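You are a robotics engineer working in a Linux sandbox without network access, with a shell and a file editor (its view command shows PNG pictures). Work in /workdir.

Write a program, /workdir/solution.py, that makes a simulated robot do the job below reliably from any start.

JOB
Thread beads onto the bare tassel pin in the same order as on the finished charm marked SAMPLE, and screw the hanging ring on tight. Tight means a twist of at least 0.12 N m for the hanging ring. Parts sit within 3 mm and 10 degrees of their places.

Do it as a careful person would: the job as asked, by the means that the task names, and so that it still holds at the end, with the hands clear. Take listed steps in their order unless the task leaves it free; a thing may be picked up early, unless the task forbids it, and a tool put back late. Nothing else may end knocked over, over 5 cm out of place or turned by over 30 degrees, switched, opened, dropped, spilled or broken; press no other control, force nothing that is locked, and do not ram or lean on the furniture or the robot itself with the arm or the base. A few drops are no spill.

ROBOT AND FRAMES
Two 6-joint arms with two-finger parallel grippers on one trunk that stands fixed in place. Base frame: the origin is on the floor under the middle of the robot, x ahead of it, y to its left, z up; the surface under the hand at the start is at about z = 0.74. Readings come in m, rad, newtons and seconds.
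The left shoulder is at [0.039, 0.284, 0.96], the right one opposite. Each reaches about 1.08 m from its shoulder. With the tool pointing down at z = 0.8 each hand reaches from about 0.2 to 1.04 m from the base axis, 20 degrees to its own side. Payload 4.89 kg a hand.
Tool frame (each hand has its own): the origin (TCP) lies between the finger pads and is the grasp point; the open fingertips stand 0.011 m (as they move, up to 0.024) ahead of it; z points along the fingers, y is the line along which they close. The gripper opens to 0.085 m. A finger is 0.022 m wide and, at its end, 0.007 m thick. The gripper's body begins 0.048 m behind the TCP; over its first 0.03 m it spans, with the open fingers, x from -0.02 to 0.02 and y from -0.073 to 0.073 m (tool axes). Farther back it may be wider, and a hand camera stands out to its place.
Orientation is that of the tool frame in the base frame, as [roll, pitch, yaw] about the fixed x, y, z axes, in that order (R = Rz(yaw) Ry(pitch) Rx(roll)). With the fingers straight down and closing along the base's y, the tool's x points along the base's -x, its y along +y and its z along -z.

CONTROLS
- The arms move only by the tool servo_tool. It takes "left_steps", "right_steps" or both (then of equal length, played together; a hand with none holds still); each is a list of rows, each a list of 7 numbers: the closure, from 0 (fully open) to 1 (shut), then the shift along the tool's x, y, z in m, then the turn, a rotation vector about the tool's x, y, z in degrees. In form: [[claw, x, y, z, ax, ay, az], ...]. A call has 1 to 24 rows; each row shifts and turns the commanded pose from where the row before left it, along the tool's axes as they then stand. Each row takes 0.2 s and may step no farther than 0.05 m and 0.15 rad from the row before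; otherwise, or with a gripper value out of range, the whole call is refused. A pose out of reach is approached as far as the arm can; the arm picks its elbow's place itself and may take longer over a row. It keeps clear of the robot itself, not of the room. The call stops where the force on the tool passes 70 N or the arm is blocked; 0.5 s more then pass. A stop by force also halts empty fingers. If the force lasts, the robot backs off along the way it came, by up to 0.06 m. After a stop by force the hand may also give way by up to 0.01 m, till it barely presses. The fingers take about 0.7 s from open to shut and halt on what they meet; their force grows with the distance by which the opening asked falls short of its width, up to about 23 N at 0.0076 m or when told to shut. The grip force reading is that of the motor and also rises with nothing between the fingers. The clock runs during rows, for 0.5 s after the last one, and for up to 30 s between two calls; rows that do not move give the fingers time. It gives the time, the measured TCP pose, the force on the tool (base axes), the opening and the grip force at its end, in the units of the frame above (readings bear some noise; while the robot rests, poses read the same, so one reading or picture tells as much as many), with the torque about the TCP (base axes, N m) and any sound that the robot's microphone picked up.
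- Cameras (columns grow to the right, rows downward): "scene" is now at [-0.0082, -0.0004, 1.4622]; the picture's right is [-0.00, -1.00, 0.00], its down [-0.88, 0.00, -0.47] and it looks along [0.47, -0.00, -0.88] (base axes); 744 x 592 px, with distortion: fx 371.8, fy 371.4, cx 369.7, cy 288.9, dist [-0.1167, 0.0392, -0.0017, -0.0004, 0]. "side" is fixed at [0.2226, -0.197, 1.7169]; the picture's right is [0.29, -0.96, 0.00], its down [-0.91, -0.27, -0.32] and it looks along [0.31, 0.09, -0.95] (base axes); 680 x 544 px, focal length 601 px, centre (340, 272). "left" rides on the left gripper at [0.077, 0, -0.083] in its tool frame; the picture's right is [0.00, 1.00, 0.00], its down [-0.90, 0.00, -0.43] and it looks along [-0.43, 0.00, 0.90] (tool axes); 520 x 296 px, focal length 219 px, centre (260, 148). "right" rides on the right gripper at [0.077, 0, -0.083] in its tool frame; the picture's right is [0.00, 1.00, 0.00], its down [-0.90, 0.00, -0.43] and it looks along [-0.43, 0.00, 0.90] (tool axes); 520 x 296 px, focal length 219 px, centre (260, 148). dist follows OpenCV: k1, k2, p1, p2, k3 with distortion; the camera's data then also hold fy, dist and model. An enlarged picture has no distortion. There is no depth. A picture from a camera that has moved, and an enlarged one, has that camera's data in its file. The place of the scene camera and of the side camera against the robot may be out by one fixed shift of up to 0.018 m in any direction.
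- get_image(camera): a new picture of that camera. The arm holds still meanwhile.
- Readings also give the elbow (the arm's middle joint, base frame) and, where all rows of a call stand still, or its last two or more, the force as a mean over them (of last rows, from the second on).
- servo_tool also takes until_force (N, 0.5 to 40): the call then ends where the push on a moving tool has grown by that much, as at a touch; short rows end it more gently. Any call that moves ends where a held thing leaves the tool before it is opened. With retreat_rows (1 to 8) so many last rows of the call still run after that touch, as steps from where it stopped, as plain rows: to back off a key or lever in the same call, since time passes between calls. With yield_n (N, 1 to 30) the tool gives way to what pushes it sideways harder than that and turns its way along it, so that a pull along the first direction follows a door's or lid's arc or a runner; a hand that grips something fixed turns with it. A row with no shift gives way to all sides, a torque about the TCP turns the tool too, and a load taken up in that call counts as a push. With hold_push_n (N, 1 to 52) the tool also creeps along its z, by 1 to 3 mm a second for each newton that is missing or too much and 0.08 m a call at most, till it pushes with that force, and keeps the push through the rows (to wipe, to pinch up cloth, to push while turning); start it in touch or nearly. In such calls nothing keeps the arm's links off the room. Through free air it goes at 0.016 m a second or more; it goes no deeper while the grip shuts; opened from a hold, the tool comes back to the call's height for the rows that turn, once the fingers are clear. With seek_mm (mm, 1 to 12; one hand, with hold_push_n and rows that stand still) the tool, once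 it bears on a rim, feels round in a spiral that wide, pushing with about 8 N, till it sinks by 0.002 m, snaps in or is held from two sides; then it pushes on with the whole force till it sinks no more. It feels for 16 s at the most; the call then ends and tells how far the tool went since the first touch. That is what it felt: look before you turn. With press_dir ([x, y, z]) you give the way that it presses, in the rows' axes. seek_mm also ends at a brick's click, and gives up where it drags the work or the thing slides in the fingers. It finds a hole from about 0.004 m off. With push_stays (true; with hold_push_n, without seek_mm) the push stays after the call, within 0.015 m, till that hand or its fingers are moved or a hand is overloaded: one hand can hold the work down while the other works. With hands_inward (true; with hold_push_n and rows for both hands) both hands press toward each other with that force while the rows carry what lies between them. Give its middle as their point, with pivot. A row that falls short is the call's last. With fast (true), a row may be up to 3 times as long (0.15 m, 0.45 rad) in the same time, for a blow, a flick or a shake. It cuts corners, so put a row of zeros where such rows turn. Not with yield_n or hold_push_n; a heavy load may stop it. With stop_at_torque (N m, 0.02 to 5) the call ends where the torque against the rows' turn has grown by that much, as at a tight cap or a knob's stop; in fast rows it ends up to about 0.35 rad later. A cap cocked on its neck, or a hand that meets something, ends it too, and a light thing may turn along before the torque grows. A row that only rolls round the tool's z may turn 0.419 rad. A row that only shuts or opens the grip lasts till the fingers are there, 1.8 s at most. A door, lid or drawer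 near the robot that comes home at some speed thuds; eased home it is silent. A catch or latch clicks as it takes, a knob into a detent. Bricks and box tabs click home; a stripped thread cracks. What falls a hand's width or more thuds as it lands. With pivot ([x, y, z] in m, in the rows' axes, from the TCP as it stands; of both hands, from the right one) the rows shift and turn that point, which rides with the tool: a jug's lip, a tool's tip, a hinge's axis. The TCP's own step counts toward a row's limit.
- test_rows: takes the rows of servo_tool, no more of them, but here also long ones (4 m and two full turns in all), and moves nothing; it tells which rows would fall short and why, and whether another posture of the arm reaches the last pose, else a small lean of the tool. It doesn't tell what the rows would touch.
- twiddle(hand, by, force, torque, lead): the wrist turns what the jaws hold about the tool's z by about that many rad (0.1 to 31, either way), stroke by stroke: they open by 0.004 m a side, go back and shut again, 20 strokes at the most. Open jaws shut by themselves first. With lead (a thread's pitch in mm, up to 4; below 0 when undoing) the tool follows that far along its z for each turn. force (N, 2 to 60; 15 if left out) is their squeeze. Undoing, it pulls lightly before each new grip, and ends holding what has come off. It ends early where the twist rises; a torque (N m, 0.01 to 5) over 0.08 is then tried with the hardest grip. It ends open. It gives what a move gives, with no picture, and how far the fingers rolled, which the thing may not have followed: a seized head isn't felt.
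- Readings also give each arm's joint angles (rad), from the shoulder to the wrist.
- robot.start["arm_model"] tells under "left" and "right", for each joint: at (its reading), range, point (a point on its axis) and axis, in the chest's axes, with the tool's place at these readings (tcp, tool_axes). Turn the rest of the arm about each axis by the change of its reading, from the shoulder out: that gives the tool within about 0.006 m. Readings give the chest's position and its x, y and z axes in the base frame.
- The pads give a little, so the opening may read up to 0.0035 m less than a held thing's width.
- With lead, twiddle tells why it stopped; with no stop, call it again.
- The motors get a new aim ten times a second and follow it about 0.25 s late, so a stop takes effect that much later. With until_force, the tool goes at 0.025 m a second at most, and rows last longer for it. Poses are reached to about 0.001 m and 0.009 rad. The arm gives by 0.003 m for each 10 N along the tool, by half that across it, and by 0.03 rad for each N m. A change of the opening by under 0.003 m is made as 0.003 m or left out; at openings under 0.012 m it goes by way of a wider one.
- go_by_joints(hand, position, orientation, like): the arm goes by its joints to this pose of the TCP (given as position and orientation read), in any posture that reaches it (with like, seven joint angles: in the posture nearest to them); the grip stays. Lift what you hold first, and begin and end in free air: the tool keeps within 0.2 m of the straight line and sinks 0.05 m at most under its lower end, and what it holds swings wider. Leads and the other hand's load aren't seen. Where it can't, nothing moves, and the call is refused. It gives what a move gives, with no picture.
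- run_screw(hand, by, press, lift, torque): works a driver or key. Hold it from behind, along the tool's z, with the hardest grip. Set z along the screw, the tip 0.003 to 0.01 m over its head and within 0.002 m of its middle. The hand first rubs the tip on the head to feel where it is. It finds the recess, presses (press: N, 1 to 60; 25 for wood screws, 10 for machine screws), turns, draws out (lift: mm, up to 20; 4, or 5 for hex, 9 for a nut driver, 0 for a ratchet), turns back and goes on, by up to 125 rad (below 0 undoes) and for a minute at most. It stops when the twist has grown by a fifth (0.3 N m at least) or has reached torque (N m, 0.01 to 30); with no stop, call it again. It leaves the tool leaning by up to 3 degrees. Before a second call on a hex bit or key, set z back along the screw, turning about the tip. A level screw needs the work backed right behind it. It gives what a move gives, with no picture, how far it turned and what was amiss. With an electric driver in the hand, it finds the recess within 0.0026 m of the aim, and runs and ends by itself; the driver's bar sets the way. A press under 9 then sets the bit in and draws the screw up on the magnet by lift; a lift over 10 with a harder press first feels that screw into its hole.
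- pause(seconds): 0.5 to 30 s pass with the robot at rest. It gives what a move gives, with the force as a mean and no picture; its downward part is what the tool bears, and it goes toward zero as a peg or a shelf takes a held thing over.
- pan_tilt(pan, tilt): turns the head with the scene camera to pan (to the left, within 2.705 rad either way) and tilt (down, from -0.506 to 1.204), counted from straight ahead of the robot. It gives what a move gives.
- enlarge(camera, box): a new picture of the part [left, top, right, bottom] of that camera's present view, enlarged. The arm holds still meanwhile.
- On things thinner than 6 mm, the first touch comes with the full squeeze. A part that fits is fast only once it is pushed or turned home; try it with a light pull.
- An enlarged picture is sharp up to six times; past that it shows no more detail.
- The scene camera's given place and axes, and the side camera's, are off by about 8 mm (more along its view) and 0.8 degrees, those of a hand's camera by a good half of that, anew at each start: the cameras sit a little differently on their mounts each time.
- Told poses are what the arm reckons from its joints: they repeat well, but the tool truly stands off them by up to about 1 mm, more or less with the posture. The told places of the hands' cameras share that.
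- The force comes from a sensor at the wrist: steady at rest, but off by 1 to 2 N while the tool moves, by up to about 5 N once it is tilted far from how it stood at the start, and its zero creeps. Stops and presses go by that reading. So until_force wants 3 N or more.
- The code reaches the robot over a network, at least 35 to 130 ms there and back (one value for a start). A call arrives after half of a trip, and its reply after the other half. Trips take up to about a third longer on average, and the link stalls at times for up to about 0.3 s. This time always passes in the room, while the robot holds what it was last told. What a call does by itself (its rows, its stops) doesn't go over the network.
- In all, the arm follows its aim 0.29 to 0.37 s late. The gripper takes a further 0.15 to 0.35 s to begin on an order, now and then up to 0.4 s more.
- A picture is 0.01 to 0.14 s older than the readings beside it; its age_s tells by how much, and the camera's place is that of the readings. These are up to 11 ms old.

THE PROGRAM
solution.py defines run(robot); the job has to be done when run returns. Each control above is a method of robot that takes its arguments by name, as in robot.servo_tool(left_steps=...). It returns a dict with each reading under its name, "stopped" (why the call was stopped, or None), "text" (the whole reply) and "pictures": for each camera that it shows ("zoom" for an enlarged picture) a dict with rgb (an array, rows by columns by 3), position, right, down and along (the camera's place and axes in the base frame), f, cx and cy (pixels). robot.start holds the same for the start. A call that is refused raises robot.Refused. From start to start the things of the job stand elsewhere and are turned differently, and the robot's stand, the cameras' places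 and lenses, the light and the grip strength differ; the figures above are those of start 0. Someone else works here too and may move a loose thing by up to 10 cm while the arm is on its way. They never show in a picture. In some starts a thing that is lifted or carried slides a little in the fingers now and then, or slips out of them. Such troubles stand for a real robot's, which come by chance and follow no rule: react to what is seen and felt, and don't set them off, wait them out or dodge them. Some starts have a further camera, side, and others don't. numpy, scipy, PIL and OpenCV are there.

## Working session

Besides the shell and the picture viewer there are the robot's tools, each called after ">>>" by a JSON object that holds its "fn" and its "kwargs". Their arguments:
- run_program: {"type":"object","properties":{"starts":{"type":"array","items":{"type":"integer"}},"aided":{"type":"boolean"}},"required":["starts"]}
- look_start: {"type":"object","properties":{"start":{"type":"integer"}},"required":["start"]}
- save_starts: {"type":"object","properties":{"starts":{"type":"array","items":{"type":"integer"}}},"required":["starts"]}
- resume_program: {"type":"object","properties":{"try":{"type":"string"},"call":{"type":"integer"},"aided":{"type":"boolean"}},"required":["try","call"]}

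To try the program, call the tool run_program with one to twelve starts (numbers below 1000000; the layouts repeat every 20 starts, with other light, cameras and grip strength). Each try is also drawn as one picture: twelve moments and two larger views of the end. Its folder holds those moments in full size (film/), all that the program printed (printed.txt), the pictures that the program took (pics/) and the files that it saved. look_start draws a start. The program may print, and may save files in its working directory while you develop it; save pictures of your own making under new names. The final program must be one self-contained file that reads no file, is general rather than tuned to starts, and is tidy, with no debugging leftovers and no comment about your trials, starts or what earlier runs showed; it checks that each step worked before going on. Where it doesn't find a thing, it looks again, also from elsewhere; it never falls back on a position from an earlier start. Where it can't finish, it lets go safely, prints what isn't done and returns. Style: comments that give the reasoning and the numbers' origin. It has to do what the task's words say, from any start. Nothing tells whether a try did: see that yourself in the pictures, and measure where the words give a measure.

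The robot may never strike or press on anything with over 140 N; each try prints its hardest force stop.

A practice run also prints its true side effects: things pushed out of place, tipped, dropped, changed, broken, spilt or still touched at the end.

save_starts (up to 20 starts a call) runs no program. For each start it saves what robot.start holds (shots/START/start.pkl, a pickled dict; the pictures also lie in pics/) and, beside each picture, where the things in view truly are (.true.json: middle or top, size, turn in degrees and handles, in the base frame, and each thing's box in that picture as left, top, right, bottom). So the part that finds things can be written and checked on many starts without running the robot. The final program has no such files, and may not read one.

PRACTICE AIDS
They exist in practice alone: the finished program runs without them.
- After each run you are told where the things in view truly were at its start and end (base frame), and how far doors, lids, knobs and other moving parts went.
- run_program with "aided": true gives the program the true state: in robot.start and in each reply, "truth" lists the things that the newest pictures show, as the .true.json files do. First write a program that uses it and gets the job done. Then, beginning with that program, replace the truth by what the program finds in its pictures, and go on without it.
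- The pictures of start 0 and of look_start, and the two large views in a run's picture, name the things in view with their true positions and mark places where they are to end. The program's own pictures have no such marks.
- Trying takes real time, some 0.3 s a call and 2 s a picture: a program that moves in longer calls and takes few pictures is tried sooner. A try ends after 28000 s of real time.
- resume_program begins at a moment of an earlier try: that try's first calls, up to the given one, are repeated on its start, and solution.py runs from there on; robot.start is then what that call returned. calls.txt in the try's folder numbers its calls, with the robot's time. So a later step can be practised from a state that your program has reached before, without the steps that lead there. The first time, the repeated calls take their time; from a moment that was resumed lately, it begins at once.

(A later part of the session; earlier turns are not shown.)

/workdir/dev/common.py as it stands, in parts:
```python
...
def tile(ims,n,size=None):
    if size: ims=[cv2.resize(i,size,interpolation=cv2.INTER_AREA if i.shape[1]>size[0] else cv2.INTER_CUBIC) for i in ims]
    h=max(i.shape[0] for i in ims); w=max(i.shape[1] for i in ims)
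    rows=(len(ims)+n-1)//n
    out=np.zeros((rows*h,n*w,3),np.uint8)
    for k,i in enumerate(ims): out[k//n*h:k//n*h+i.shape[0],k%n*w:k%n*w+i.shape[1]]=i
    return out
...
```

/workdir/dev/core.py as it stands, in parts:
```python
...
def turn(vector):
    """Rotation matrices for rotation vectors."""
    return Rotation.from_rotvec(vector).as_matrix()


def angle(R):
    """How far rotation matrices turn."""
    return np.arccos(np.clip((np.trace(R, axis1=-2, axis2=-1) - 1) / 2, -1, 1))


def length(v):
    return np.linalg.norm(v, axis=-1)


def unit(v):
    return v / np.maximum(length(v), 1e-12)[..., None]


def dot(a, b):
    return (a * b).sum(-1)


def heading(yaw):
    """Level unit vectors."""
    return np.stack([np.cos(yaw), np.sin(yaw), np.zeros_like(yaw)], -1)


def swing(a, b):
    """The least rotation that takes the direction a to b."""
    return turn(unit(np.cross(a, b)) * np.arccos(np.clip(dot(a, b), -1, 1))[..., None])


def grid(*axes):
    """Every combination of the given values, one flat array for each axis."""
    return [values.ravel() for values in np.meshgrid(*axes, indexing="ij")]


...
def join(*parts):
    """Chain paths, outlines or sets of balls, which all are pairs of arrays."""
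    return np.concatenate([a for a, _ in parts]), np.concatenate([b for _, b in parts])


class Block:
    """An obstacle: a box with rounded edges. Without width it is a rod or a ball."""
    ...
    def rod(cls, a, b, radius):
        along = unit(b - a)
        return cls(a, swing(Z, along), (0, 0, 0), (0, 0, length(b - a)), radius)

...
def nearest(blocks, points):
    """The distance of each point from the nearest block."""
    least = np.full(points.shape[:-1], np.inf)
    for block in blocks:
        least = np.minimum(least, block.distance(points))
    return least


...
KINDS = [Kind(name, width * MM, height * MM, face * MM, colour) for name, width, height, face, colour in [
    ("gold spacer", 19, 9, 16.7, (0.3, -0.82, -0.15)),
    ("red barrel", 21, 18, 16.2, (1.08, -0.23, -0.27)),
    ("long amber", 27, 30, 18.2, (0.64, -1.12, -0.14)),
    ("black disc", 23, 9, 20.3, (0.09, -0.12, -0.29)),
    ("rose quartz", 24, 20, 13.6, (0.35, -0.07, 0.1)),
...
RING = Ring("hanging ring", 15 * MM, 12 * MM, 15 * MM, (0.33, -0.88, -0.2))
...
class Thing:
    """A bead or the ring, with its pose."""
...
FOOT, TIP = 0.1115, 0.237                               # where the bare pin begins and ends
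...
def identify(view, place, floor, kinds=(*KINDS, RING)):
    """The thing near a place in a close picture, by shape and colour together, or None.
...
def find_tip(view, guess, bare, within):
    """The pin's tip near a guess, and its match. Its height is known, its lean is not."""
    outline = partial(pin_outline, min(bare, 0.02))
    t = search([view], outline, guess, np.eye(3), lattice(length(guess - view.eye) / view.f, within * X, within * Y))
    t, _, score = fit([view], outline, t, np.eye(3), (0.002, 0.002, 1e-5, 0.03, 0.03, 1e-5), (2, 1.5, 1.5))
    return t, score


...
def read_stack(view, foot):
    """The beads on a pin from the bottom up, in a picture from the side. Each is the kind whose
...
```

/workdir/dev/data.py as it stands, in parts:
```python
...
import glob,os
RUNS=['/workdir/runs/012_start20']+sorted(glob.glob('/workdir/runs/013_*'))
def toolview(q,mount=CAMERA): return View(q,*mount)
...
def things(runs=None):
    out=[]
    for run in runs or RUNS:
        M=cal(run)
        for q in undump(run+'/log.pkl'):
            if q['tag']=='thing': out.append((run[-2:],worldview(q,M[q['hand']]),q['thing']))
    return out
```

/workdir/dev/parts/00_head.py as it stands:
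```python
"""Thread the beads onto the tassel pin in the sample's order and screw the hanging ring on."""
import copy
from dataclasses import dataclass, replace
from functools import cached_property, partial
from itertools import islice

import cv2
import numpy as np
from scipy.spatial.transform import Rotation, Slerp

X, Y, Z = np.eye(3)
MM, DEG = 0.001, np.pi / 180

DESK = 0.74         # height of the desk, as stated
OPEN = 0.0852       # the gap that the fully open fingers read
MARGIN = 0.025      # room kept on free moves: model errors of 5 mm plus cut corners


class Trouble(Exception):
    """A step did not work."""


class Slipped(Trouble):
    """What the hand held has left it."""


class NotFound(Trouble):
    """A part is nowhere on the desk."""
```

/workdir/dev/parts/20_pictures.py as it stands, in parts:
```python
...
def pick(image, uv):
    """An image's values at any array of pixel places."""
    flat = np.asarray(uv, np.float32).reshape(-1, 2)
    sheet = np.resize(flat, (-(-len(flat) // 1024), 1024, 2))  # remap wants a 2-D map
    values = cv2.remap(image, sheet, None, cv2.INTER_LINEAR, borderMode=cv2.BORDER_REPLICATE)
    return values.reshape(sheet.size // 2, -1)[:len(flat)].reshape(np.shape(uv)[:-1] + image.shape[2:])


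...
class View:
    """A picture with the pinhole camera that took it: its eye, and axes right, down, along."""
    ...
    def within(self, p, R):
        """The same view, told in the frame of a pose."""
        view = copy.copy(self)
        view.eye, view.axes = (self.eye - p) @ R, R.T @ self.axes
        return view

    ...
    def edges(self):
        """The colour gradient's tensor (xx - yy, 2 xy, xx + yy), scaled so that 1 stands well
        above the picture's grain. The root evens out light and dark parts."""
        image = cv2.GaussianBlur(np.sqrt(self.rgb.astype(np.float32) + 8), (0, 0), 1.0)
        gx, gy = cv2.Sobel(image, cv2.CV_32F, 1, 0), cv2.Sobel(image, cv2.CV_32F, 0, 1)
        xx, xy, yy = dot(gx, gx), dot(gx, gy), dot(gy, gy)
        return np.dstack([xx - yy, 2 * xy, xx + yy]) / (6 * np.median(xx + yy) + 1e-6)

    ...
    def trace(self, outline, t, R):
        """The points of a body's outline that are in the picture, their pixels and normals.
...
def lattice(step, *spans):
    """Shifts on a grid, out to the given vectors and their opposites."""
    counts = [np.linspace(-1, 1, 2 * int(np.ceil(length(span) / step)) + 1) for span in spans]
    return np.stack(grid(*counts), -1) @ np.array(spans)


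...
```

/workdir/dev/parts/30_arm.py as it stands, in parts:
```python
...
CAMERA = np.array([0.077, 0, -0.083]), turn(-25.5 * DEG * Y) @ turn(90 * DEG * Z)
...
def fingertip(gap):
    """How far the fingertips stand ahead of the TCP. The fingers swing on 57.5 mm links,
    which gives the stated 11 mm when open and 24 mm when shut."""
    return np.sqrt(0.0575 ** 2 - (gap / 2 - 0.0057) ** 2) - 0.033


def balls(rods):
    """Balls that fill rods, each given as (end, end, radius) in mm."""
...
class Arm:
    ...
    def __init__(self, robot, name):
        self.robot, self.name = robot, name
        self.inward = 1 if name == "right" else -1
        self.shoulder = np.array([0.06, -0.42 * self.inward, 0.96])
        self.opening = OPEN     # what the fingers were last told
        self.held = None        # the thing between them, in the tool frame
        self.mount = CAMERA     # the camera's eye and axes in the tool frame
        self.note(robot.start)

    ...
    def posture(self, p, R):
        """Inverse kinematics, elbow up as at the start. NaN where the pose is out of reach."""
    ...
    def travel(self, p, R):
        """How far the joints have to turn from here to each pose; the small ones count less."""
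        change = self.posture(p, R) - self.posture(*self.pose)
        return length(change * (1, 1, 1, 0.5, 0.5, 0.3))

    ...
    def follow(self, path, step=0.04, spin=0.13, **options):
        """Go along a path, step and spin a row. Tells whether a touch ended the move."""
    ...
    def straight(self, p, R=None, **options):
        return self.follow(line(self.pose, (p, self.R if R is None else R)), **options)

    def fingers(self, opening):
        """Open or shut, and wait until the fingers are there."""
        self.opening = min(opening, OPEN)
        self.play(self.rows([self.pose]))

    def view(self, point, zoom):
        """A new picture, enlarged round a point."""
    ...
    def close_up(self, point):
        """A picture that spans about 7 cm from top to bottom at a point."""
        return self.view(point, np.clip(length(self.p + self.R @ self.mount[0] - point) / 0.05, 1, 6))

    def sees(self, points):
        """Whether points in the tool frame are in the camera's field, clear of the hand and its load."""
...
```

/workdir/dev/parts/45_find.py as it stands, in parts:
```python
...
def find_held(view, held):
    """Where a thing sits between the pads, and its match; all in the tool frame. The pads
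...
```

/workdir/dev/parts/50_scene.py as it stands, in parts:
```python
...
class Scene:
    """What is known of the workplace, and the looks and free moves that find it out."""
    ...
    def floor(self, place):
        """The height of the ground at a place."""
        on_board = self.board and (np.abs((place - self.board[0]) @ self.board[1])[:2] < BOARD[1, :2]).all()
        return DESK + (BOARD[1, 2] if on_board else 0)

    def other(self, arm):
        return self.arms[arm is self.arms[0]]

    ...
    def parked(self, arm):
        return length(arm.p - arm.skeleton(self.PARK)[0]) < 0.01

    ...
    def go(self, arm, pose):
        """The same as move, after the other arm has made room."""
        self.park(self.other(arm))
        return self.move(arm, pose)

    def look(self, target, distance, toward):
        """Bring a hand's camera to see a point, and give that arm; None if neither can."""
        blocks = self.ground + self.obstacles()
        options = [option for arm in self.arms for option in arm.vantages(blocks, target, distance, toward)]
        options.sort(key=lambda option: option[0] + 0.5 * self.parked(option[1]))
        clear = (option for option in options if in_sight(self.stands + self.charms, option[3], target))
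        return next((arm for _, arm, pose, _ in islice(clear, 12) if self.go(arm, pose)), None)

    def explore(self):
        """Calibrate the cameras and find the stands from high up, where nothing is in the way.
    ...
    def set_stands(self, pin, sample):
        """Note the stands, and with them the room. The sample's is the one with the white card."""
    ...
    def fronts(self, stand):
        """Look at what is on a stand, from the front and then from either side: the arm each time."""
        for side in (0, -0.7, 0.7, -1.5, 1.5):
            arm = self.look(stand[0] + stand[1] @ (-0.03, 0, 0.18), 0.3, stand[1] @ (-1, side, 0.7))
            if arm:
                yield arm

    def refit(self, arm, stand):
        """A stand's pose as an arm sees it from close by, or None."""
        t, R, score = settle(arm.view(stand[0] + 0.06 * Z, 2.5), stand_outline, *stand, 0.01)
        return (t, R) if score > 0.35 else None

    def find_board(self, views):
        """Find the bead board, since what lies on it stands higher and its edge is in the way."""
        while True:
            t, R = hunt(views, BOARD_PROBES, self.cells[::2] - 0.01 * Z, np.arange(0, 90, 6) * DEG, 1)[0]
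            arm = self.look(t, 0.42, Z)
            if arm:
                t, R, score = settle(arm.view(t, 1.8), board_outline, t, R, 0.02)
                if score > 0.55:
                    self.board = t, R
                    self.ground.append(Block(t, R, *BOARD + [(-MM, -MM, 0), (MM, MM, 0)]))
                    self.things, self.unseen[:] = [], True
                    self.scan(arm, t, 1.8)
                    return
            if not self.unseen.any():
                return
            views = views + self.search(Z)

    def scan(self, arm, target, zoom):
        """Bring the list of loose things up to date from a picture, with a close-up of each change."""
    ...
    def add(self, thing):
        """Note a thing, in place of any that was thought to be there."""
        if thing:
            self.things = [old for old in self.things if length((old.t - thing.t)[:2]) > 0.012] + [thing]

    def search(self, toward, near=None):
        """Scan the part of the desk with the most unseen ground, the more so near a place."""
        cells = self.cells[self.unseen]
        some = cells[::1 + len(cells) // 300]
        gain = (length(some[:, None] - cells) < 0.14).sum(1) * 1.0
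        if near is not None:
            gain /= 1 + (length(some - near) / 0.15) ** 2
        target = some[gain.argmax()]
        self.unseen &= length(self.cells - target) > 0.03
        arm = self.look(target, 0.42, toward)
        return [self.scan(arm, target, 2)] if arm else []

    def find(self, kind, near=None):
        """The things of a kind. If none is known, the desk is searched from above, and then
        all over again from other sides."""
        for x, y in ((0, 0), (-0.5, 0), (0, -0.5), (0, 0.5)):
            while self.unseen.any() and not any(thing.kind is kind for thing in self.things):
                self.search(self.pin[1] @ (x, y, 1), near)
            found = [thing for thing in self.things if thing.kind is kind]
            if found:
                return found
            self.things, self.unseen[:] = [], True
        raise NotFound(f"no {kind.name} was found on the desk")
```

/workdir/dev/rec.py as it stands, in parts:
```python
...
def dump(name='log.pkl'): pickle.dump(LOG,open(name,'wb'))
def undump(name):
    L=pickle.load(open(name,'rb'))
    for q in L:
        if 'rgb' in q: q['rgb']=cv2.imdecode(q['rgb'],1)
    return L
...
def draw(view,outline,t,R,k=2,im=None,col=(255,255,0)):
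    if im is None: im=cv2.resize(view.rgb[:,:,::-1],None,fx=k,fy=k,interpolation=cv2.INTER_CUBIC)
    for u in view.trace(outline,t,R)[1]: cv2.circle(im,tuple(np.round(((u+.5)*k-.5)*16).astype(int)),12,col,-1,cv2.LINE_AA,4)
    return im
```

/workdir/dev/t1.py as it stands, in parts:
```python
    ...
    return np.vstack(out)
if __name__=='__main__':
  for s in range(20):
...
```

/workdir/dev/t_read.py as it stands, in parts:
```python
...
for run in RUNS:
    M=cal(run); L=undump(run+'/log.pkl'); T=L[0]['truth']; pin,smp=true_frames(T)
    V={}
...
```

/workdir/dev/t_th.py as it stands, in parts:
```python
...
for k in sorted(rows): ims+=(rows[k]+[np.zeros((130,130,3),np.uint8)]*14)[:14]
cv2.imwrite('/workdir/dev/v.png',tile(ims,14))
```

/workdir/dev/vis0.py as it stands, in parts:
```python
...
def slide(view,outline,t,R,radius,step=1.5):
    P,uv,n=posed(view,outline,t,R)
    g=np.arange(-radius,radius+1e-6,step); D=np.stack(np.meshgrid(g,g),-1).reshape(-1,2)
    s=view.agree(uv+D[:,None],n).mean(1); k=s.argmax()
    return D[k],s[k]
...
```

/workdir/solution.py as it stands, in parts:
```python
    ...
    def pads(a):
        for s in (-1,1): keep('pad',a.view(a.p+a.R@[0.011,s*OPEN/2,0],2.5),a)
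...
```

```bash
cd /workdir; cat > dev/parts/60_grips.py <<'E'


# ---------------------------------------------------------------- choosing a grip

SPREAD = 12 * MM    # the fingers open this much wider than the thing
APPROACH = 0.045    # they stop this far before it for a last look
TOUCH = 4           # N that count as a touch; the moving sensor is off by up to 2 N


def grips(thing, ground):
    """Ways to take a thing: poses, and how far its middle lies inside the pads' edges.

    The fingers close level and square to its axis; the ring is taken by its cap with the loop
    edge-on. The tool may lean about the line of closing. It goes as deep as the ground lets
    it, which for a leaning tool and a flat bead leaves just the pads' lower corner."""
    width, axis = thing.kind.width, thing.R[:, 2]
    upright_ring = thing.kind is RING and axis[2] > 0.99
    across = thing.R[:, 1] if upright_ring else np.cross(Z, axis) if abs(axis[2]) < 0.99 else X
    yaw, pitch = grid(np.arctan2(across[1], across[0]) + np.arange(0, 360, 15) * DEG, np.arange(-60, 61, 10) * DEG)
    y = heading(yaw)
    z = turn(pitch[:, None] * y) @ -Z
    R = np.stack([np.cross(y, z), y, z], -1)[np.abs(y @ across) > 0.95 if upright_ring else np.abs(y @ axis) < 0.1]

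    aside, depth = grid(np.array([0, -3, 3, -6, 6, -8, 8]) * MM, np.array([8, 6, 4.9, 4.2, 3.4, 3, 2.5, 2]) * MM)
    p = thing.t - np.c_[aside, 0 * aside, fingertip(width) - depth] @ R.swapaxes(1, 2)
    out = width / 2 + np.array([0, SPREAD / 2, SPREAD / 2 + 7.5 * MM])
    tips = np.stack(grid(np.linspace(-0.011, 0.011, 9), np.r_[out, -out], [fingertip(width)]), -1)
    clear = nearest(ground, p[:, :, None] + (tips @ R.swapaxes(1, 2))[:, None]).min(2) > 0.9 * MM
    hold = clear * (np.minimum(depth, 0.011 - np.abs(aside)) - 0.01 * np.abs(aside))
    best, some = hold.argmax(1), clear.any(1)
    return p[np.arange(len(p)), best][some], R[some], hold.max(1)[some]


def in_hand(thing, p, R):
    """A thing in the frame of a tool pose. A bead may go on either way up, so the end that
    faces the camera is called its top."""
    t, S = (thing.t - p) @ R, R.T @ thing.R
    if thing.kind is not RING and dot(S[:, 2], CAMERA[0] - t) < 0:
        S = S @ turn(np.pi * X)
    return Thing(thing.kind, t, S)


def all_round(R):
    """An orientation turned about the vertical, clockwise in steps of 15 degrees."""
    return turn(np.outer(np.arange(0, 360, 15) * DEG, -Z)) @ R


def uprights(held):
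    """The tool orientations that hold a thing upright."""
    return all_round(turn(np.pi * Y) @ swing(held.R[:, 2], -Z))


def backed(pose, distance=APPROACH):
    """A tool pose drawn back along its fingers."""
    p, R = pose
    return p - distance * R[..., 2], R


def awkwardness(arm, scene, thing, p, R, hold):
    """A cost for each grip, infinite where it can't be done. Each term is about 1 where it
    starts to matter: little room, a lean, a slight hold, a long way, and a camera that would see
    the thing edge-on and so misjudge where it is over the pin."""
    width, obstacles = thing.kind.width, scene.obstacles(but=thing)
    room = np.min([arm.room(obstacles, *backed((p, R), distance), width + SPREAD)
                   for distance in np.linspace(0, APPROACH, 5)], 0)
    able = (room > 2 * MM) & (arm.room(scene.ground, p, R, width) > 0.5 * MM)
    lean = np.arccos(np.clip(-R[:, 2, 2], -1, 1))
    sight = np.arccos(np.abs(unit(p + R @ CAMERA[0] - thing.t) @ thing.R[:, 2]))
    cost = (np.maximum(0.012 - room, 0) / 0.004 + lean / (20 * DEG) + np.maximum(0.004 - hold, 0) / 0.002
            + np.maximum(sight - 55 * DEG, 0) / (10 * DEG) + 0.4 * arm.travel(p, R) + 0.4 * scene.parked(arm))
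    return np.where(able, cost, np.inf)
E
cat > dev/parts/70_job.py <<'E'


# ---------------------------------------------------------------- the job

HOVER = 0.028       # a bead this far over the tip doesn't hide it from the camera
PITCH = 1 * MM      # of the pin's thread
TIGHT = 0.2         # N m aimed at: well over the 0.12 asked for, and the sensor's noise is 0.01


class Job:
    def __init__(self, robot):
        self.scene = Scene(robot)
        self.order = None       # the sample's beads from the bottom up
        self.count = 0          # how many of them are on the pin
        self.ring_tight = False
        self.tip = None         # the pin's tip; the pin is loose in its socket, so it wanders
        self.lost = None        # where something last went missing
        self.failed = []        # grips that did not work

    # ------------------------------------------------------------ the whole

    def do(self):
        scene = self.scene
        views = scene.explore()
        self.study_pin()
        self.study_sample()
        scene.find_board(views)
        while self.count < len(self.order):
            self.persist(self.thread_bead)
            if self.count == len(self.order):
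                self.recount()
        self.persist(self.fit_ring)

    def persist(self, step):
        """Try a step till it works, putting things in order after each mishap."""
        for tries_left in reversed(range(8)):
            try:
                return step()
            except Trouble as trouble:
                if isinstance(trouble, Hopeless) or not tries_left:
                    raise
                print(f"Trying again: {trouble}.")
                self.let_go()

    def let_go(self):
        """Put down whatever is held."""
        for arm in self.scene.arms:
            if arm.held:
                self.set_down(arm)

    def undone(self):
        if self.order is None:
            return ["reading the sample", "threading the beads", "screwing on the ring"]
        beads = [f"threading the {kind.name} bead" for kind in self.order[self.count:]]
        return beads + ["screwing the ring tight"] * (not self.ring_tight)

    # ------------------------------------------------------------ the stands

    def study_pin(self):
        scene = self.scene
        for arm in scene.fronts(scene.pin):
            pose = scene.refit(arm, scene.pin)
            if pose:
                self.tip, score = find_tip(arm.close_up(pose[0] + TIP * Z), pose[0] + TIP * Z, TIP - FOOT, 0.006)
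                if score > 0.5:
                    return scene.set_stands(pose, scene.sample)
        raise Trouble("the bare pin was not found on its stand")

    def readings(self, stand):
        """The beads on a stand, as read from one side after another, with its pose as seen."""
        for arm in self.scene.fronts(stand):
            pose = self.scene.refit(arm, stand)
            if pose:
                yield read_stack(arm.view(pose[0] + 0.18 * Z, 2.5), pose[0] + FOOT * Z), pose

    def study_sample(self):
        """Read the order. It is believed when two sides agree and the beads fill the pin."""
        earlier = []
        for stack, pose in self.readings(self.scene.sample):
            if stack in earlier and FOOT + sum(kind.height for kind in stack) > TIP - 0.012:
                self.order = stack
                print("The sample, from the bottom:", ", ".join(kind.name for kind in stack))
                return self.scene.set_stands(self.scene.pin, pose)
            earlier.append(stack)
        raise Trouble("the sample could not be read")

    def recount(self):
        """Read the pin from the side. A reading that differs from the count needs a second one."""
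        earlier = [self.order[:self.count]]
        for stack, _ in self.readings(self.scene.pin):
            if stack in earlier and stack == self.order[:len(stack)]:
                return self.set_count(len(stack))
            earlier.append(stack)
        raise Hopeless("the beads on the pin do not match the sample")

    @property
    def top(self):
        """The height on which the next bead comes to rest."""
        return DESK + FOOT + sum(kind.height for kind in self.order[:self.count])

    def set_count(self, count):
        """Note how many beads are on the pin, and shape that obstacle to suit."""
        self.count, foot = count, np.r_[self.tip[:2], DESK + FOOT]
        charm = [Block.rod(foot, self.tip, 2 * MM)]
        for kind in self.order[:count]:
            charm.append(Block(foot, np.eye(3), (-kind.width / 2, -kind.width / 2, 0),
                               (kind.width / 2, kind.width / 2, kind.height)))
            foot = foot + kind.height * Z
        self.scene.charms[1:] = charm

    # ------------------------------------------------------------ picking up and putting down

    def pin_turns(self, arm, held):
        """The orientations in which an arm can put a held thing on the pin, the best first.
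        For the ring the tool has to point down and be free to turn by 225 degrees."""
        R, scene = uprights(held), self.scene
        p = self.tip + held.kind.height / 2 * Z - R @ held.t
        blocks = scene.walls + scene.stands + scene.charms[:1]
        room = np.min([arm.room(blocks, p + rise * Z, R, held.kind.width + SPREAD) for rise in (-0.01, HOVER)], 0)
        if held.kind is RING:
            room = np.min([np.roll(room, -steps) for steps in range(16)], 0) * (R[:, 2, 2] < -np.cos(15 * DEG))
        cost = arm.travel(p, R) + np.maximum(0.04 - room, 0) / 0.01
        return [R[i] for i in np.argsort(cost) if room[i] > 0.01]

    def plans(self, things, arms):
        """Ways to pick up one of some things, the best first: (thing, arm, grip). Grips that
        don't lead to the pin come last; they serve to move the thing to a better place."""
        options, detours = [], []
        for thing in things:
            p, R, hold = grips(thing, self.scene.ground)
            for arm in arms if len(p) else ():
                cost = awkwardness(arm, self.scene, thing, p, R, hold)
                for q, S in self.failed:
                    cost += 2 * ((length(p - q) < 0.01) & (angle(S.T @ R) < 25 * DEG))
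                options += [(cost[i], thing, arm, (p[i], R[i])) for i in np.flatnonzero(np.isfinite(cost))]
        for _, thing, arm, grip in sorted(options, key=lambda option: option[0]):
            if self.pin_turns(arm, in_hand(thing, *grip)):
                yield thing, arm, grip
            else:
                detours.append((thing, arm, grip))
        yield from detours

    def reach_for(self, kind):
        """Bring an open hand just before a thing of a kind, and settle the grip by a close look.
        The thing may have been moved meanwhile, and so may its neighbours."""
        scene = self.scene
        plans = self.plans(scene.find(kind, self.lost), scene.arms)
        for _ in range(3):
            for thing, arm, grip in islice(plans, 12):
                if abs(arm.gap - kind.width - SPREAD) > 0.002:
                    arm.fingers(kind.width + SPREAD)
                if scene.go(arm, backed(grip)):
                    break
            else:
                scene.forget()
                raise Trouble(f"the {kind.name} can't be reached")
            scene.scan(arm, thing.t, 1)
            seen = identify(arm.close_up(thing.t), thing.t, scene.floor(thing.t))
            scene.things = [other for other in scene.things if length(other.t - thing.t) > 0.012]
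            scene.add(seen)
            if not seen or seen.kind is not kind:
                self.lost, scene.unseen[:] = thing.t, True
                raise Trouble(f"the {kind.name} is no longer where it was")
            for _, _, (p, R) in islice(self.plans([seen], [arm]), 1):
                if length(p - grip[0]) < 0.01 and angle(R.T @ grip[1]) < 20 * DEG:
                    return seen, arm, (p, R)
            plans = self.plans([seen], scene.arms)
        raise Trouble(f"no steady grip was found for the {kind.name}")

    def pick_up(self, kind):
        """Lift a thing of a kind, and give the arm that holds it."""
        thing, arm, grip = self.reach_for(kind)
        self.failed.append(grip)    # till it has proved itself
        arm.straight(*backed(grip))
        if not arm.straight(*backed(grip, 0.008), step=0.005, until_force=TOUCH):
            arm.straight(*grip, step=0.002, until_force=TOUCH)
        there = length(arm.p - grip[0]) < 0.0025
        if there:
            arm.fingers(0)
        # The pads give, so the gap reads up to 3.5 mm less than the width.
        if not there or not -0.004 < arm.gap - kind.width < 0.002:
            arm.fingers(kind.width + SPREAD)
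            arm.straight(*backed(grip), step=0.01)
            raise Trouble(f"the fingers {'missed' if there else 'touched something before'} the {kind.name}")
        self.scene.things.remove(thing)
        arm.held, arm.attitude = in_hand(thing, *arm.pose), arm.R
        with self.carrying(arm):
            arm.straight(*backed(grip), step=0.008)
            self.inspect(arm)
        self.failed.pop()
        return arm

    @contextmanager
    def carrying(self, arm):
        """Note where a thing went missing, if it does. Over the pin it may have fallen onto it."""
        try:
            yield
        except Slipped:
            arm.held, self.lost, self.scene.unseen[:] = None, arm.p * (1, 1, 0) + DESK * Z, True
            arm.fingers(SPREAD)
            arm.straight(arm.p + max(min(self.tip[2] + 0.05 - arm.p[2], 0.12), 0) * Z * self.over_pin(arm))
            if self.over_pin(arm):
                self.recount()
            raise

    def over_pin(self, arm):
        return length((arm.p - self.tip)[:2]) < 0.03

    def inspect(self, arm):
        """See where the held thing sits in the fingers."""
        kind = arm.held.kind
        middle = arm.held.balls()[0].mean(0)
        held, score = find_held(arm.close_up(arm.p + arm.R @ middle).within(*arm.pose), arm.held)
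        if arm.gap < 0.5 * kind.width:
            raise Slipped(f"the {kind.name} is no longer in the fingers")
        if score < 0.4:
            raise Trouble(f"the {kind.name} can't be made out in the fingers")
        arm.held = held

    def set_down(self, arm):
        """Put the held thing on free desk before the pin: upright, or else as it was found."""
        scene, held = self.scene, arm.held
        free = nearest(scene.obstacles() + scene.ground[1:], scene.cells)
        cost = length(scene.cells - scene.pin[0] + 0.12 * scene.pin[1][:, 0]) + 10 * np.maximum(0.05 - free, 0)
        with self.carrying(arm):
            for R in (uprights(held), all_round(arm.attitude)):
                height = 2 * MM - (held.kind.cloud @ (R[0] @ held.R)[2]).min()
                for place in scene.cells[np.argsort(cost)[:200:8]]:
                    p = np.r_[place[:2], DESK + height] - R @ held.t
                    able = ((arm.room(scene.obstacles(), p, R, held.kind.width + SPREAD) > 0.01)
                            & (arm.room(scene.ground, p, R) > 0))
                    best = np.argmin(np.where(able, arm.travel(p, R), np.inf))
                    if able[best] and scene.go(arm, (p[best] + APPROACH * Z, R[best])):
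                        arm.straight(p[best] + 0.005 * Z, step=0.01)
                        arm.straight(p[best] - 0.004 * Z, step=0.001, until_force=TOUCH)
                        scene.add(Thing(held.kind, arm.p + arm.R @ held.t, arm.R @ held.R))
                        arm.held = None
                        arm.fingers(held.kind.width + SPREAD)
                        return arm.straight(p[best] + APPROACH * Z, step=0.01)
        raise Hopeless(f"there is no place to put down the {held.kind.name}")

    # ------------------------------------------------------------ threading

    def sight_pin(self, arm):
        """Carry the held thing over the pin, or as far beside it as it takes to see the tip at a
        slant. The same camera then measures both, so that its own errors cancel."""
        shifts = lattice(0.01, 0.08 * X, 0.08 * Y)
        shifts = shifts[np.argsort(length(shifts))]
        for R in self.pin_turns(arm, arm.held)[:16:3]:
            p = self.tip + (HOVER + arm.held.kind.height / 2) * Z + shifts - R @ arm.held.t
            good = arm.sees((self.tip - p) @ R) & (unit(p + R @ CAMERA[0] - self.tip)[:, 2] < np.cos(20 * DEG))
            if good.any() and self.scene.go(arm, (p[good.argmax()], R)):
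                tip, score = find_tip(arm.close_up(self.tip), self.tip, self.tip[2] - self.top, 0.006)
                if score > 0.4:
                    self.tip = tip
                    return self.set_count(self.count)
        raise Trouble(f"the {arm.held.kind.name} can't be brought to the pin as it is held")

    def line_up(self, arm):
        """Hold the thing upright 8 mm over the tip. It may slide in the fingers at any time, so
        the last word goes to a picture taken there."""
        for _ in range(5):
            R = swing(arm.R @ arm.held.R[:, 2], Z) @ arm.R
            middle = self.tip + (0.008 + arm.held.kind.height / 2) * Z
            arm.straight(middle - R @ arm.held.t, R, step=0.01)
            self.inspect(arm)
            if length((arm.p + arm.R @ arm.held.t - middle)[:2]) < 0.7 * MM and (arm.R @ arm.held.R)[2, 2] > 0.998:
                return
        raise Trouble(f"the {arm.held.kind.name} would not line up with the pin")

    def entered(self, arm):
        """How far the held thing's underside is below the tip."""
        return self.tip[2] - (arm.p + arm.R @ arm.held.t)[2] + arm.held.kind.height / 2

    def put_on(self, arm, depth, enough):
        """Lower the held thing over the tip by up to a depth. If it meets the tip before it has
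        gone on far enough, lift it and measure afresh."""
        for _ in range(3):
            self.sight_pin(arm)
            self.line_up(arm)
            arm.straight(arm.p - (depth - self.entered(arm)) * Z, step=0.0015, until_force=TOUCH)
            if self.entered(arm) > enough:
                return
            arm.straight(arm.p + (HOVER + self.entered(arm)) * Z, step=0.01)
        raise Trouble(f"the {arm.held.kind.name} would not go over the tip")

    def thread_bead(self):
        """Put on the next bead, and lead it down as far as the hand can go before letting it slide."""
        scene, kind = self.scene, self.order[self.count]
        arm = self.pick_up(kind)
        with self.carrying(arm):
            self.put_on(arm, 0.008, 0.005)
            down = arm.p - np.outer(np.arange(0, self.tip[2] - self.top - self.entered(arm) - MM, MM), Z)
            turns = np.broadcast_to(arm.R, (len(down), 3, 3))
            room = np.min([arm.room(scene.obstacles(), down, turns, gap) for gap in (kind.width, kind.width + SPREAD)], 0)
            clear = np.r_[room[1:] > 1.5 * MM, False].argmin()
            if clear:
                arm.straight(down[clear], step=0.005, until_force=TOUCH)
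        above = arm.p + (HOVER + self.entered(arm)) * Z
        arm.held = None
        arm.fingers(kind.width + SPREAD)
        arm.straight(above, step=0.015)

        place = np.r_[self.tip[:2], self.top + kind.height / 2]
        seen = identify(arm.close_up(place), place, self.top, [kind])
        if seen and length(seen.t - place) < 0.004:
            return self.set_count(self.count + 1)
        before = self.count
        self.set_count(before + 1)
        self.recount()
        if self.count <= before:
            self.lost, scene.unseen[:] = scene.pin[0], True
            raise Trouble(f"the {kind.name} did not stay on the pin")

    # ------------------------------------------------------------ the ring

    def fit_ring(self):
        arm = self.pick_up(RING)
        with self.carrying(arm):
            # The ring comes to rest on the thread 3.4 mm below the tip.
            self.put_on(arm, 0.006, 0.0017)
            self.screw(arm)

    def screw(self, arm):
        """Turn the ring home by half turns, which leave its loop edge-on to the pads. The first is
        made by the cap, the others by the flat of the loop, as the cap slips at 0.12 N m."""
        axis, offset, start = arm.p + arm.R @ arm.held.t, arm.held.t, arm.R
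        zero, turned = arm.torque[2], 0

        def roll():
            """The hand's turn since the start, from -45 to 315 degrees."""
            x = arm.R @ start.T @ X
            return (np.pi / 4 - np.arctan2(x[1], x[0])) % (2 * np.pi) - np.pi / 4

        def twist(goal, sink=0.0, **options):
            share = np.linspace(0, 1, 60)[:, None]
            R = turn((roll() + share * (goal - roll())) * -Z) @ start
            p = axis - R @ offset
            p[:, 2] = arm.p[2] - share[:, 0] * sink
            return arm.follow((p, R), spin=0.135, **options)

        for stroke in range(14):
            begun = roll()
            # The hand follows the thread, and at first pushes with about 3 N so that it takes.
            if twist(np.pi, PITCH / 2 + (stroke == 0) * MM, stop_at_torque=0.06):
                while roll() < np.pi + 35 * DEG and not self.ring_tight:
                    twist(roll() + 3 * DEG)
                    self.ring_tight = arm.torque[2] - zero > TIGHT
            turned += roll() - begun
            arm.held = None
            arm.fingers(2 * (RING.LOOP + RING.WIRE) + SPREAD)
            if self.ring_tight:
                break
            if stroke == 0:
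                arm.straight(arm.p + 0.017 * Z, step=0.01)    # the fingertips from the cap to the loop
            twist(roll() - np.pi)
            zero = arm.torque[2]
            arm.fingers(0)
        arm.fingers(2 * (RING.LOOP + RING.WIRE) + SPREAD)
        arm.straight(arm.p + 0.05 * Z, step=0.01)
        self.scene.charms.append(Block.rod(self.tip, self.tip + 0.02 * Z, 0.012))
        print(f"The ring was turned {turned / 2 / np.pi:.1f} times.")
        if not self.ring_tight:
            raise Hopeless("the ring does not get tight")


def run(robot):
    job = Job(robot)
    try:
        job.do()
    except (Trouble, robot.Refused) as trouble:
        print(f"Stopped: {trouble}.")
    for step in (job.let_go, *(partial(job.scene.park, arm) for arm in job.scene.arms)):
        try:
            step()
        except (Trouble, robot.Refused) as trouble:
            print(f"While clearing the hands: {trouble}.")
    print("Not done: " + "; ".join(job.undone()) + "." if job.undone() else "Done.")
E
python - <<'E'
p='/workdir/dev/parts/00_head.py'; s=open(p).read()
s=s.replace("import copy\nfrom dataclasses import dataclass, replace\n","import copy\nfrom contextlib import contextmanager\nfrom dataclasses import dataclass\n")
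s=s.replace('''class NotFound(Trouble):
    """A part is nowhere on the desk."""''','''class Hopeless(Trouble):
    """Trying again would not help."""''')
open(p,'w').write(s)
p='/workdir/dev/parts/50_scene.py'; s=open(p).read()
s=s.replace("raise NotFound(","raise Hopeless(").replace("self.things, self.unseen[:] = [], True","self.forget()")
s=s.replace('''    def search(self, toward''','''    def forget(self):
        self.things, self.unseen[:] = [], True

    def search(self, toward''')
open(p,'w').write(s)
p='/workdir/dev/parts/20_pictures.py'; s=open(p).read()
s=s.replace("(-(-len(flat) // 1024), 1024, 2))","(len(flat) // 1024 + 1, 1024, 2))")
open(p,'w').write(s)
p='/workdir/dev/parts/30_arm.py'; s=open(p).read()
s=s.replace("        self.mount = CAMERA     #","        self.attitude = None    # the tool's orientation when it took that thing\n        self.mount = CAMERA     #")
open(p,'w').write(s)
E
cat > dev/trace.py <<'E'


# ================================================================ DEV TRACE
import pickle, time
np.set_printoptions(precision=1, suppress=True, linewidth=200)
LOG = []; STATE = {}
def _mm(v): return np.round(np.asarray(v) * 1000, 1).tolist()
def _true(kind, near):
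    T = [t for t in STATE.get('truth') or [] if t['name'].startswith(kind)]
    return min(T, key=lambda t: length(np.array(t['centre']) - near)) if T else None
def _err(thing, t=None, R=None):
    t = thing.t if t is None else t; R = thing.R if R is None else R
    T = _true(thing.kind.name, t)
    s = f"tilt {np.degrees(np.arccos(min(1, abs(R[2, 2])))):.0f}"
    if not T: return s
    c = t + R[:, 2] * (0.0112 if thing.kind is RING else 0)
    return s + f"/{T.get('tilt')} err {_mm(c - T['centre'])}"
def say(*a):
    LOG.append(dict(tag='say', text=' '.join(map(str, a)), n=STATE['n']))
    open('trace.txt', 'a').write(f"[{STATE['n']} t={STATE.get('time', 0):.0f}] " + ' '.join(map(str, a)) + '\n')
class Spy:
    def __init__(self, robot): self._r = robot; self.start = robot.start; self.Refused = robot.Refused
    def __getattr__(self, name):
        def call(**kw):
            r = getattr(self._r, name)(**kw); STATE['n'] += 1
            if r.get('truth'): STATE['truth'] = r['truth']
            if 'time_s' in r: STATE['time'] = r['time_s']
            if r.get('stopped'): say('STOP', r['stopped'][:110])
            for l in r['text'].splitlines():
                if 'sound' in l.lower() or 'heard' in l.lower(): say('SOUND', l[:120])
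            return r
        return call
def wrap(owner, name, after):
    f = getattr(owner, name) if not isinstance(owner, dict) else owner[name]
    def g(*a, **k):
        try: r = f(*a, **k)
        except Trouble as e:
            if not getattr(e, 'said', 0): say('TROUBLE in', name, repr(e)); e.said = 1
            raise
        after(r, *a, **k); return r
    owner.__setitem__(name, g) if isinstance(owner, dict) else setattr(owner, name, g)
def _view(v, arm, point, zoom):
    LOG.append(dict(tag='view', n=STATE['n'], rgb=cv2.imencode('.png', v.rgb)[1].ravel(), f=v.f, cx=v.centre[0] + .5, cy=v.centre[1] + .5, eye=v.eye, axes=v.axes,
                    hand=arm.name, p=arm.p, R=arm.R, gap=arm.gap, point=point, truth=STATE.get('truth')))
def _drawn(tag, kind, t, R, score, **kw): LOG.append(dict(tag=tag, n=STATE['n'], kind=kind, t=t, R=R, score=score, **kw))
wrap(Arm, 'view', _view)
wrap(Arm, 'calibrate', lambda r, a: say('calibrate', a.name, r, _mm(a.mount[0] - CAMERA[0])))
wrap(Arm, 'able', lambda r, a, p: r or say('UNABLE', a.name, a.posture(p[0][-1], p[1][-1]).round(2).tolist()))
wrap(Arm, 'route', lambda r, a, b, g: r or say('NO ROUTE', a.name, _mm(a.p), _mm(g[0])))
G = globals()
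wrap(G, 'identify', lambda r, v, p, fl, k=None: (say('identify', r and r.kind.name, _mm(p), r and _err(r)), r and _drawn('thing', r.kind.name, r.t, r.R, 0)))
wrap(G, 'settle', lambda r, v, o, *a: say('settle', o.__name__, _mm(r[0]), round(r[2], 2)))
wrap(G, 'find_tip', lambda r, v, g, b, w: (say('tip', _mm(r[0]), 'moved', _mm(r[0] - g)[:2], round(r[1], 2), (_true('tassel pin', g) or {}).get('tilt')), _drawn('tip', None, r[0], np.eye(3), r[1], bare=b)))
wrap(G, 'find_held', lambda r, v, h: (say('held', h.kind.name, _mm(r[0].t), 'moved', _mm(r[0].t - h.t), 'turned', Rotation.from_matrix(r[0].R @ h.R.T).as_rotvec(degrees=True), round(r[1], 2)), _drawn('held', h.kind.name, r[0].t, r[0].R, r[1], t0=h.t, R0=h.R)))
wrap(G, 'read_stack', lambda r, v, f: say('stack', [k.name[:5] for k in r]))
wrap(Job, 'inspect', lambda r, j, a: STATE.get('truth') and say('   inspect', _err(a.held, a.p + a.R @ a.held.t, a.R @ a.held.R)))
wrap(Job, 'reach_for', lambda r, j, k: say('== grip', k.name, r[1].name, 'lean', round(np.degrees(np.arcsin(r[2][1][2, 0]))), _mm(in_hand(r[0], *r[2]).t), r[1].posture(*r[2]).round(1).tolist()))
wrap(Job, 'put_on', lambda r, j, a, *k: say('put_on entered', _mm(j.entered(a)), 'F', a.force))
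wrap(Job, 'set_down', lambda r, j, a: say('set down', _mm(a.p)))
wrap(Arm, 'fingers', lambda r, a, o: say('fingers', _mm(o), _mm(a.gap), 'z', _mm(a.p[2]), 'F', a.force, 'Tz', round(a.torque[2], 2)))
for _n in ('thread_bead', 'pick_up', 'screw', 'line_up', 'sight_pin'): wrap(Job, _n, lambda *a: None)
wrap(Arm, 'follow', lambda r, a, p, **k: k.get('spin') == 0.135 and say('   twist', r, 'z', _mm(a.p[2]), 'F', a.force, 'Tz', round(a.torque[2], 2), (_true('hanging', a.p) or {}).get('foot_top_z')))
_run = run
def run(robot):
    STATE.update(n=0, truth=robot.start.get('truth')); LOG.clear(); t0 = time.time()
    try: _run(Spy(robot))
    finally:
        pickle.dump(LOG, open('log.pkl', 'wb')); print('calls', STATE['n'], 'pics', sum(q['tag'] == 'view' for q in LOG), 'real', round(time.time() - t0), 'sim', round(STATE.get('time', 0)))
E
cat > dev/build.py <<'E'
"""no arg: core.py only; 'trace': solution.py with the dev trace; 'final': clean solution.py"""
import glob,sys
src=''.join(open(f).read() for f in sorted(glob.glob('/workdir/dev/parts/*.py')))
open('/workdir/dev/core.py','w').write(src)
if sys.argv[1:]==['final']: open('/workdir/solution.py','w').write(src)
if sys.argv[1:]==['trace']: open('/workdir/solution.py','w').write(src+open('/workdir/dev/trace.py').read())
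E
python dev/build.py trace; python -c "import solution"; python -m pyflakes dev/core.py 2>&1 | head; wc -l dev/core.py
```

```text
python3.13: No module named pyflakes
1540 dev/core.py
```

>>> {"fn": "run_program", "kwargs": {"starts": [1], "aided": true}}

```text
start 1: the program ran to its end; ended at 32 s after 38 calls; force stops 0; side effects: none; picture: runs/014_start1/film.png
truly, at the start (base frame, m): gold spacer bead middle [0.488, -0.288, 0.744], turned -83.0 degrees; red barrel bead middle [0.503, -0.236, 0.749], turned 68.0 degrees; long amber bead middle [0.592, -0.397, 0.755], turned 22.0 degrees; black disc bead middle [0.601, -0.098, 0.744], turned -92.0 degrees; rose quartz bead middle [0.748, 0.002, 0.75], turned 92.0 degrees; white disc bead middle [0.759, -0.061, 0.744], turned -18.0 degrees; green jade bead middle [0.648, 0.049, 0.747], turned -152.0 degrees; gold spacer bead middle [0.56, -0.084, 0.744], turned 160.0 degrees; hanging ring middle [0.688, -0.396, 0.757], turned -29.0 degrees; blue barrel bead middle [0.584, -0.252, 0.755], turned 90.0 degrees; purple amethyst bead middle [0.646, -0.315, 0.756], turned 90.0 degrees; bead board middle [0.648, -0.255, 0.743], turned -90.0 degrees; finished charm middle [0.748, 0.11, 0.885], turned -90.0 degrees; tassel pin middle [0.688, -0.06, 0.871], turned -90.0 degrees
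truly, at the end (base frame, m): gold spacer bead middle [0.488, -0.288, 0.744], turned -83.0 degrees; red barrel bead middle [0.503, -0.236, 0.749], turned 68.0 degrees; long amber bead middle [0.592, -0.397, 0.755], turned 22.0 degrees; black disc bead middle [0.601, -0.098, 0.744], turned -92.0 degrees; rose quartz bead middle [0.748, 0.002, 0.75], turned 92.0 degrees; white disc bead middle [0.759, -0.061, 0.744], turned -18.0 degrees; green jade bead middle [0.648, 0.049, 0.747], turned -152.0 degrees; gold spacer bead middle [0.56, -0.084, 0.744], turned 160.0 degrees; hanging ring middle [0.688, -0.396, 0.757], turned -29.0 degrees
Stopped: the bare pin was not found on its stand.
Not done: reading the sample; threading the beads; screwing on the ring.
calls 38 pics 22 real 25 sim 32
```

```bash
cd /workdir; cat runs/014_start1/trace.txt; wc -l dev/parts/*; cat > dev/ov.py <<'E'
"""ov.py RUN ncols width [first last | tag]: pictures of a traced run with the fitted outlines"""
import sys; sys.path.insert(0,'/workdir/dev')
from rec import *; from common import tile
import glob
BY={k.name:k for k in KINDS+[RING]}
def items(run):
    L=undump(run+'/log.pkl'); out=[]
    for q in L:
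        if q['tag']=='view': out.append([q,[]])
        elif q['tag'] in('thing','held','tip') and out: out[-1][1].append(q)
    return out
def vw(q): return View(q,q['eye'],q['axes'])
def render(q,fits,w):
    v=vw(q); im=cv2.resize(v.rgb[:,:,::-1],None,fx=2,fy=2,interpolation=cv2.INTER_CUBIC)
    for f in fits:
        if f['tag']=='thing': draw(v,BY[f['kind']].outline,f['t'],f['R'],2,im)
        if f['tag']=='held': draw(v.within(q['p'],q['R']),BY[f['kind']].outline,f['t'],f['R'],2,im)
        if f['tag']=='tip': draw(v,partial(pin_outline,min(f['bare'],.02)),f['t'],f['R'],2,im)
    im=cv2.resize(im,(w,w*296//520),interpolation=cv2.INTER_AREA)
    cv2.putText(im,f"{q['n']} {q['hand'][0]} "+' '.join(f"{f['tag']} {f['score']:.2f}" for f in fits),(3,12),0,.45,(0,255,0)); return im
if __name__=='__main__':
    n,w=int(sys.argv[2]),int(sys.argv[3]); sel=sys.argv[4:]; ims=[]
    for run in sorted(glob.glob('/workdir/runs/'+sys.argv[1])):
        for q,fits in items(run):
            if not sel or (sel[0].isdigit() and int(sel[0])<=q['n']<=int(sel[-1])) or any(f['tag'] in sel or f['kind'] in sel for f in fits): ims.append(render(q,fits,w))
    cv2.imwrite('/workdir/dev/v.png',tile(ims,n))
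E
python dev/ov.py 014* 4 390 10 40
```

```text
[7 t=6] calibrate left True [1.4, 2.1, 2.5]
[12 t=6] calibrate right True [3.6, -4.1, -9.8]
[15 t=6] settle stand_outline [689.1, -62.1, 740.0] 0.64
[16 t=6] settle stand_outline [749.1, 108.3, 740.0] 0.45
[19 t=13] settle stand_outline [747.8, 109.9, 740.0] 0.51
[20 t=13] tip [751.6, 104.4, 977.0] moved [3.9, -5.6] 0.35 0
[23 t=15] settle stand_outline [749.2, 110.4, 740.0] 0.53
[24 t=15] tip [754.0, 104.2, 977.0] moved [4.8, -6.2] 0.17 0
[27 t=19] settle stand_outline [748.4, 110.0, 740.0] 0.42
[28 t=19] tip [754.7, 113.6, 977.0] moved [6.3, 3.6] 0.19 0
[31 t=24] settle stand_outline [749.0, 110.1, 740.0] 0.54
[32 t=24] tip [754.5, 106.2, 977.0] moved [5.5, -3.9] 0.23 0
[35 t=28] settle stand_outline [748.0, 109.7, 740.0] 0.46
[36 t=28] tip [753.9, 104.5, 977.0] moved [5.9, -5.2] 0.23 0
   29 dev/parts/00_head.py
   86 dev/parts/10_geometry.py
  180 dev/parts/20_pictures.py
   84 dev/parts/25_parts.py
  278 dev/parts/30_arm.py
   29 dev/parts/40_desk.py
  212 dev/parts/45_find.py
  193 dev/parts/50_scene.py
   71 dev/parts/60_grips.py
  378 dev/parts/70_job.py
 1540 total
```

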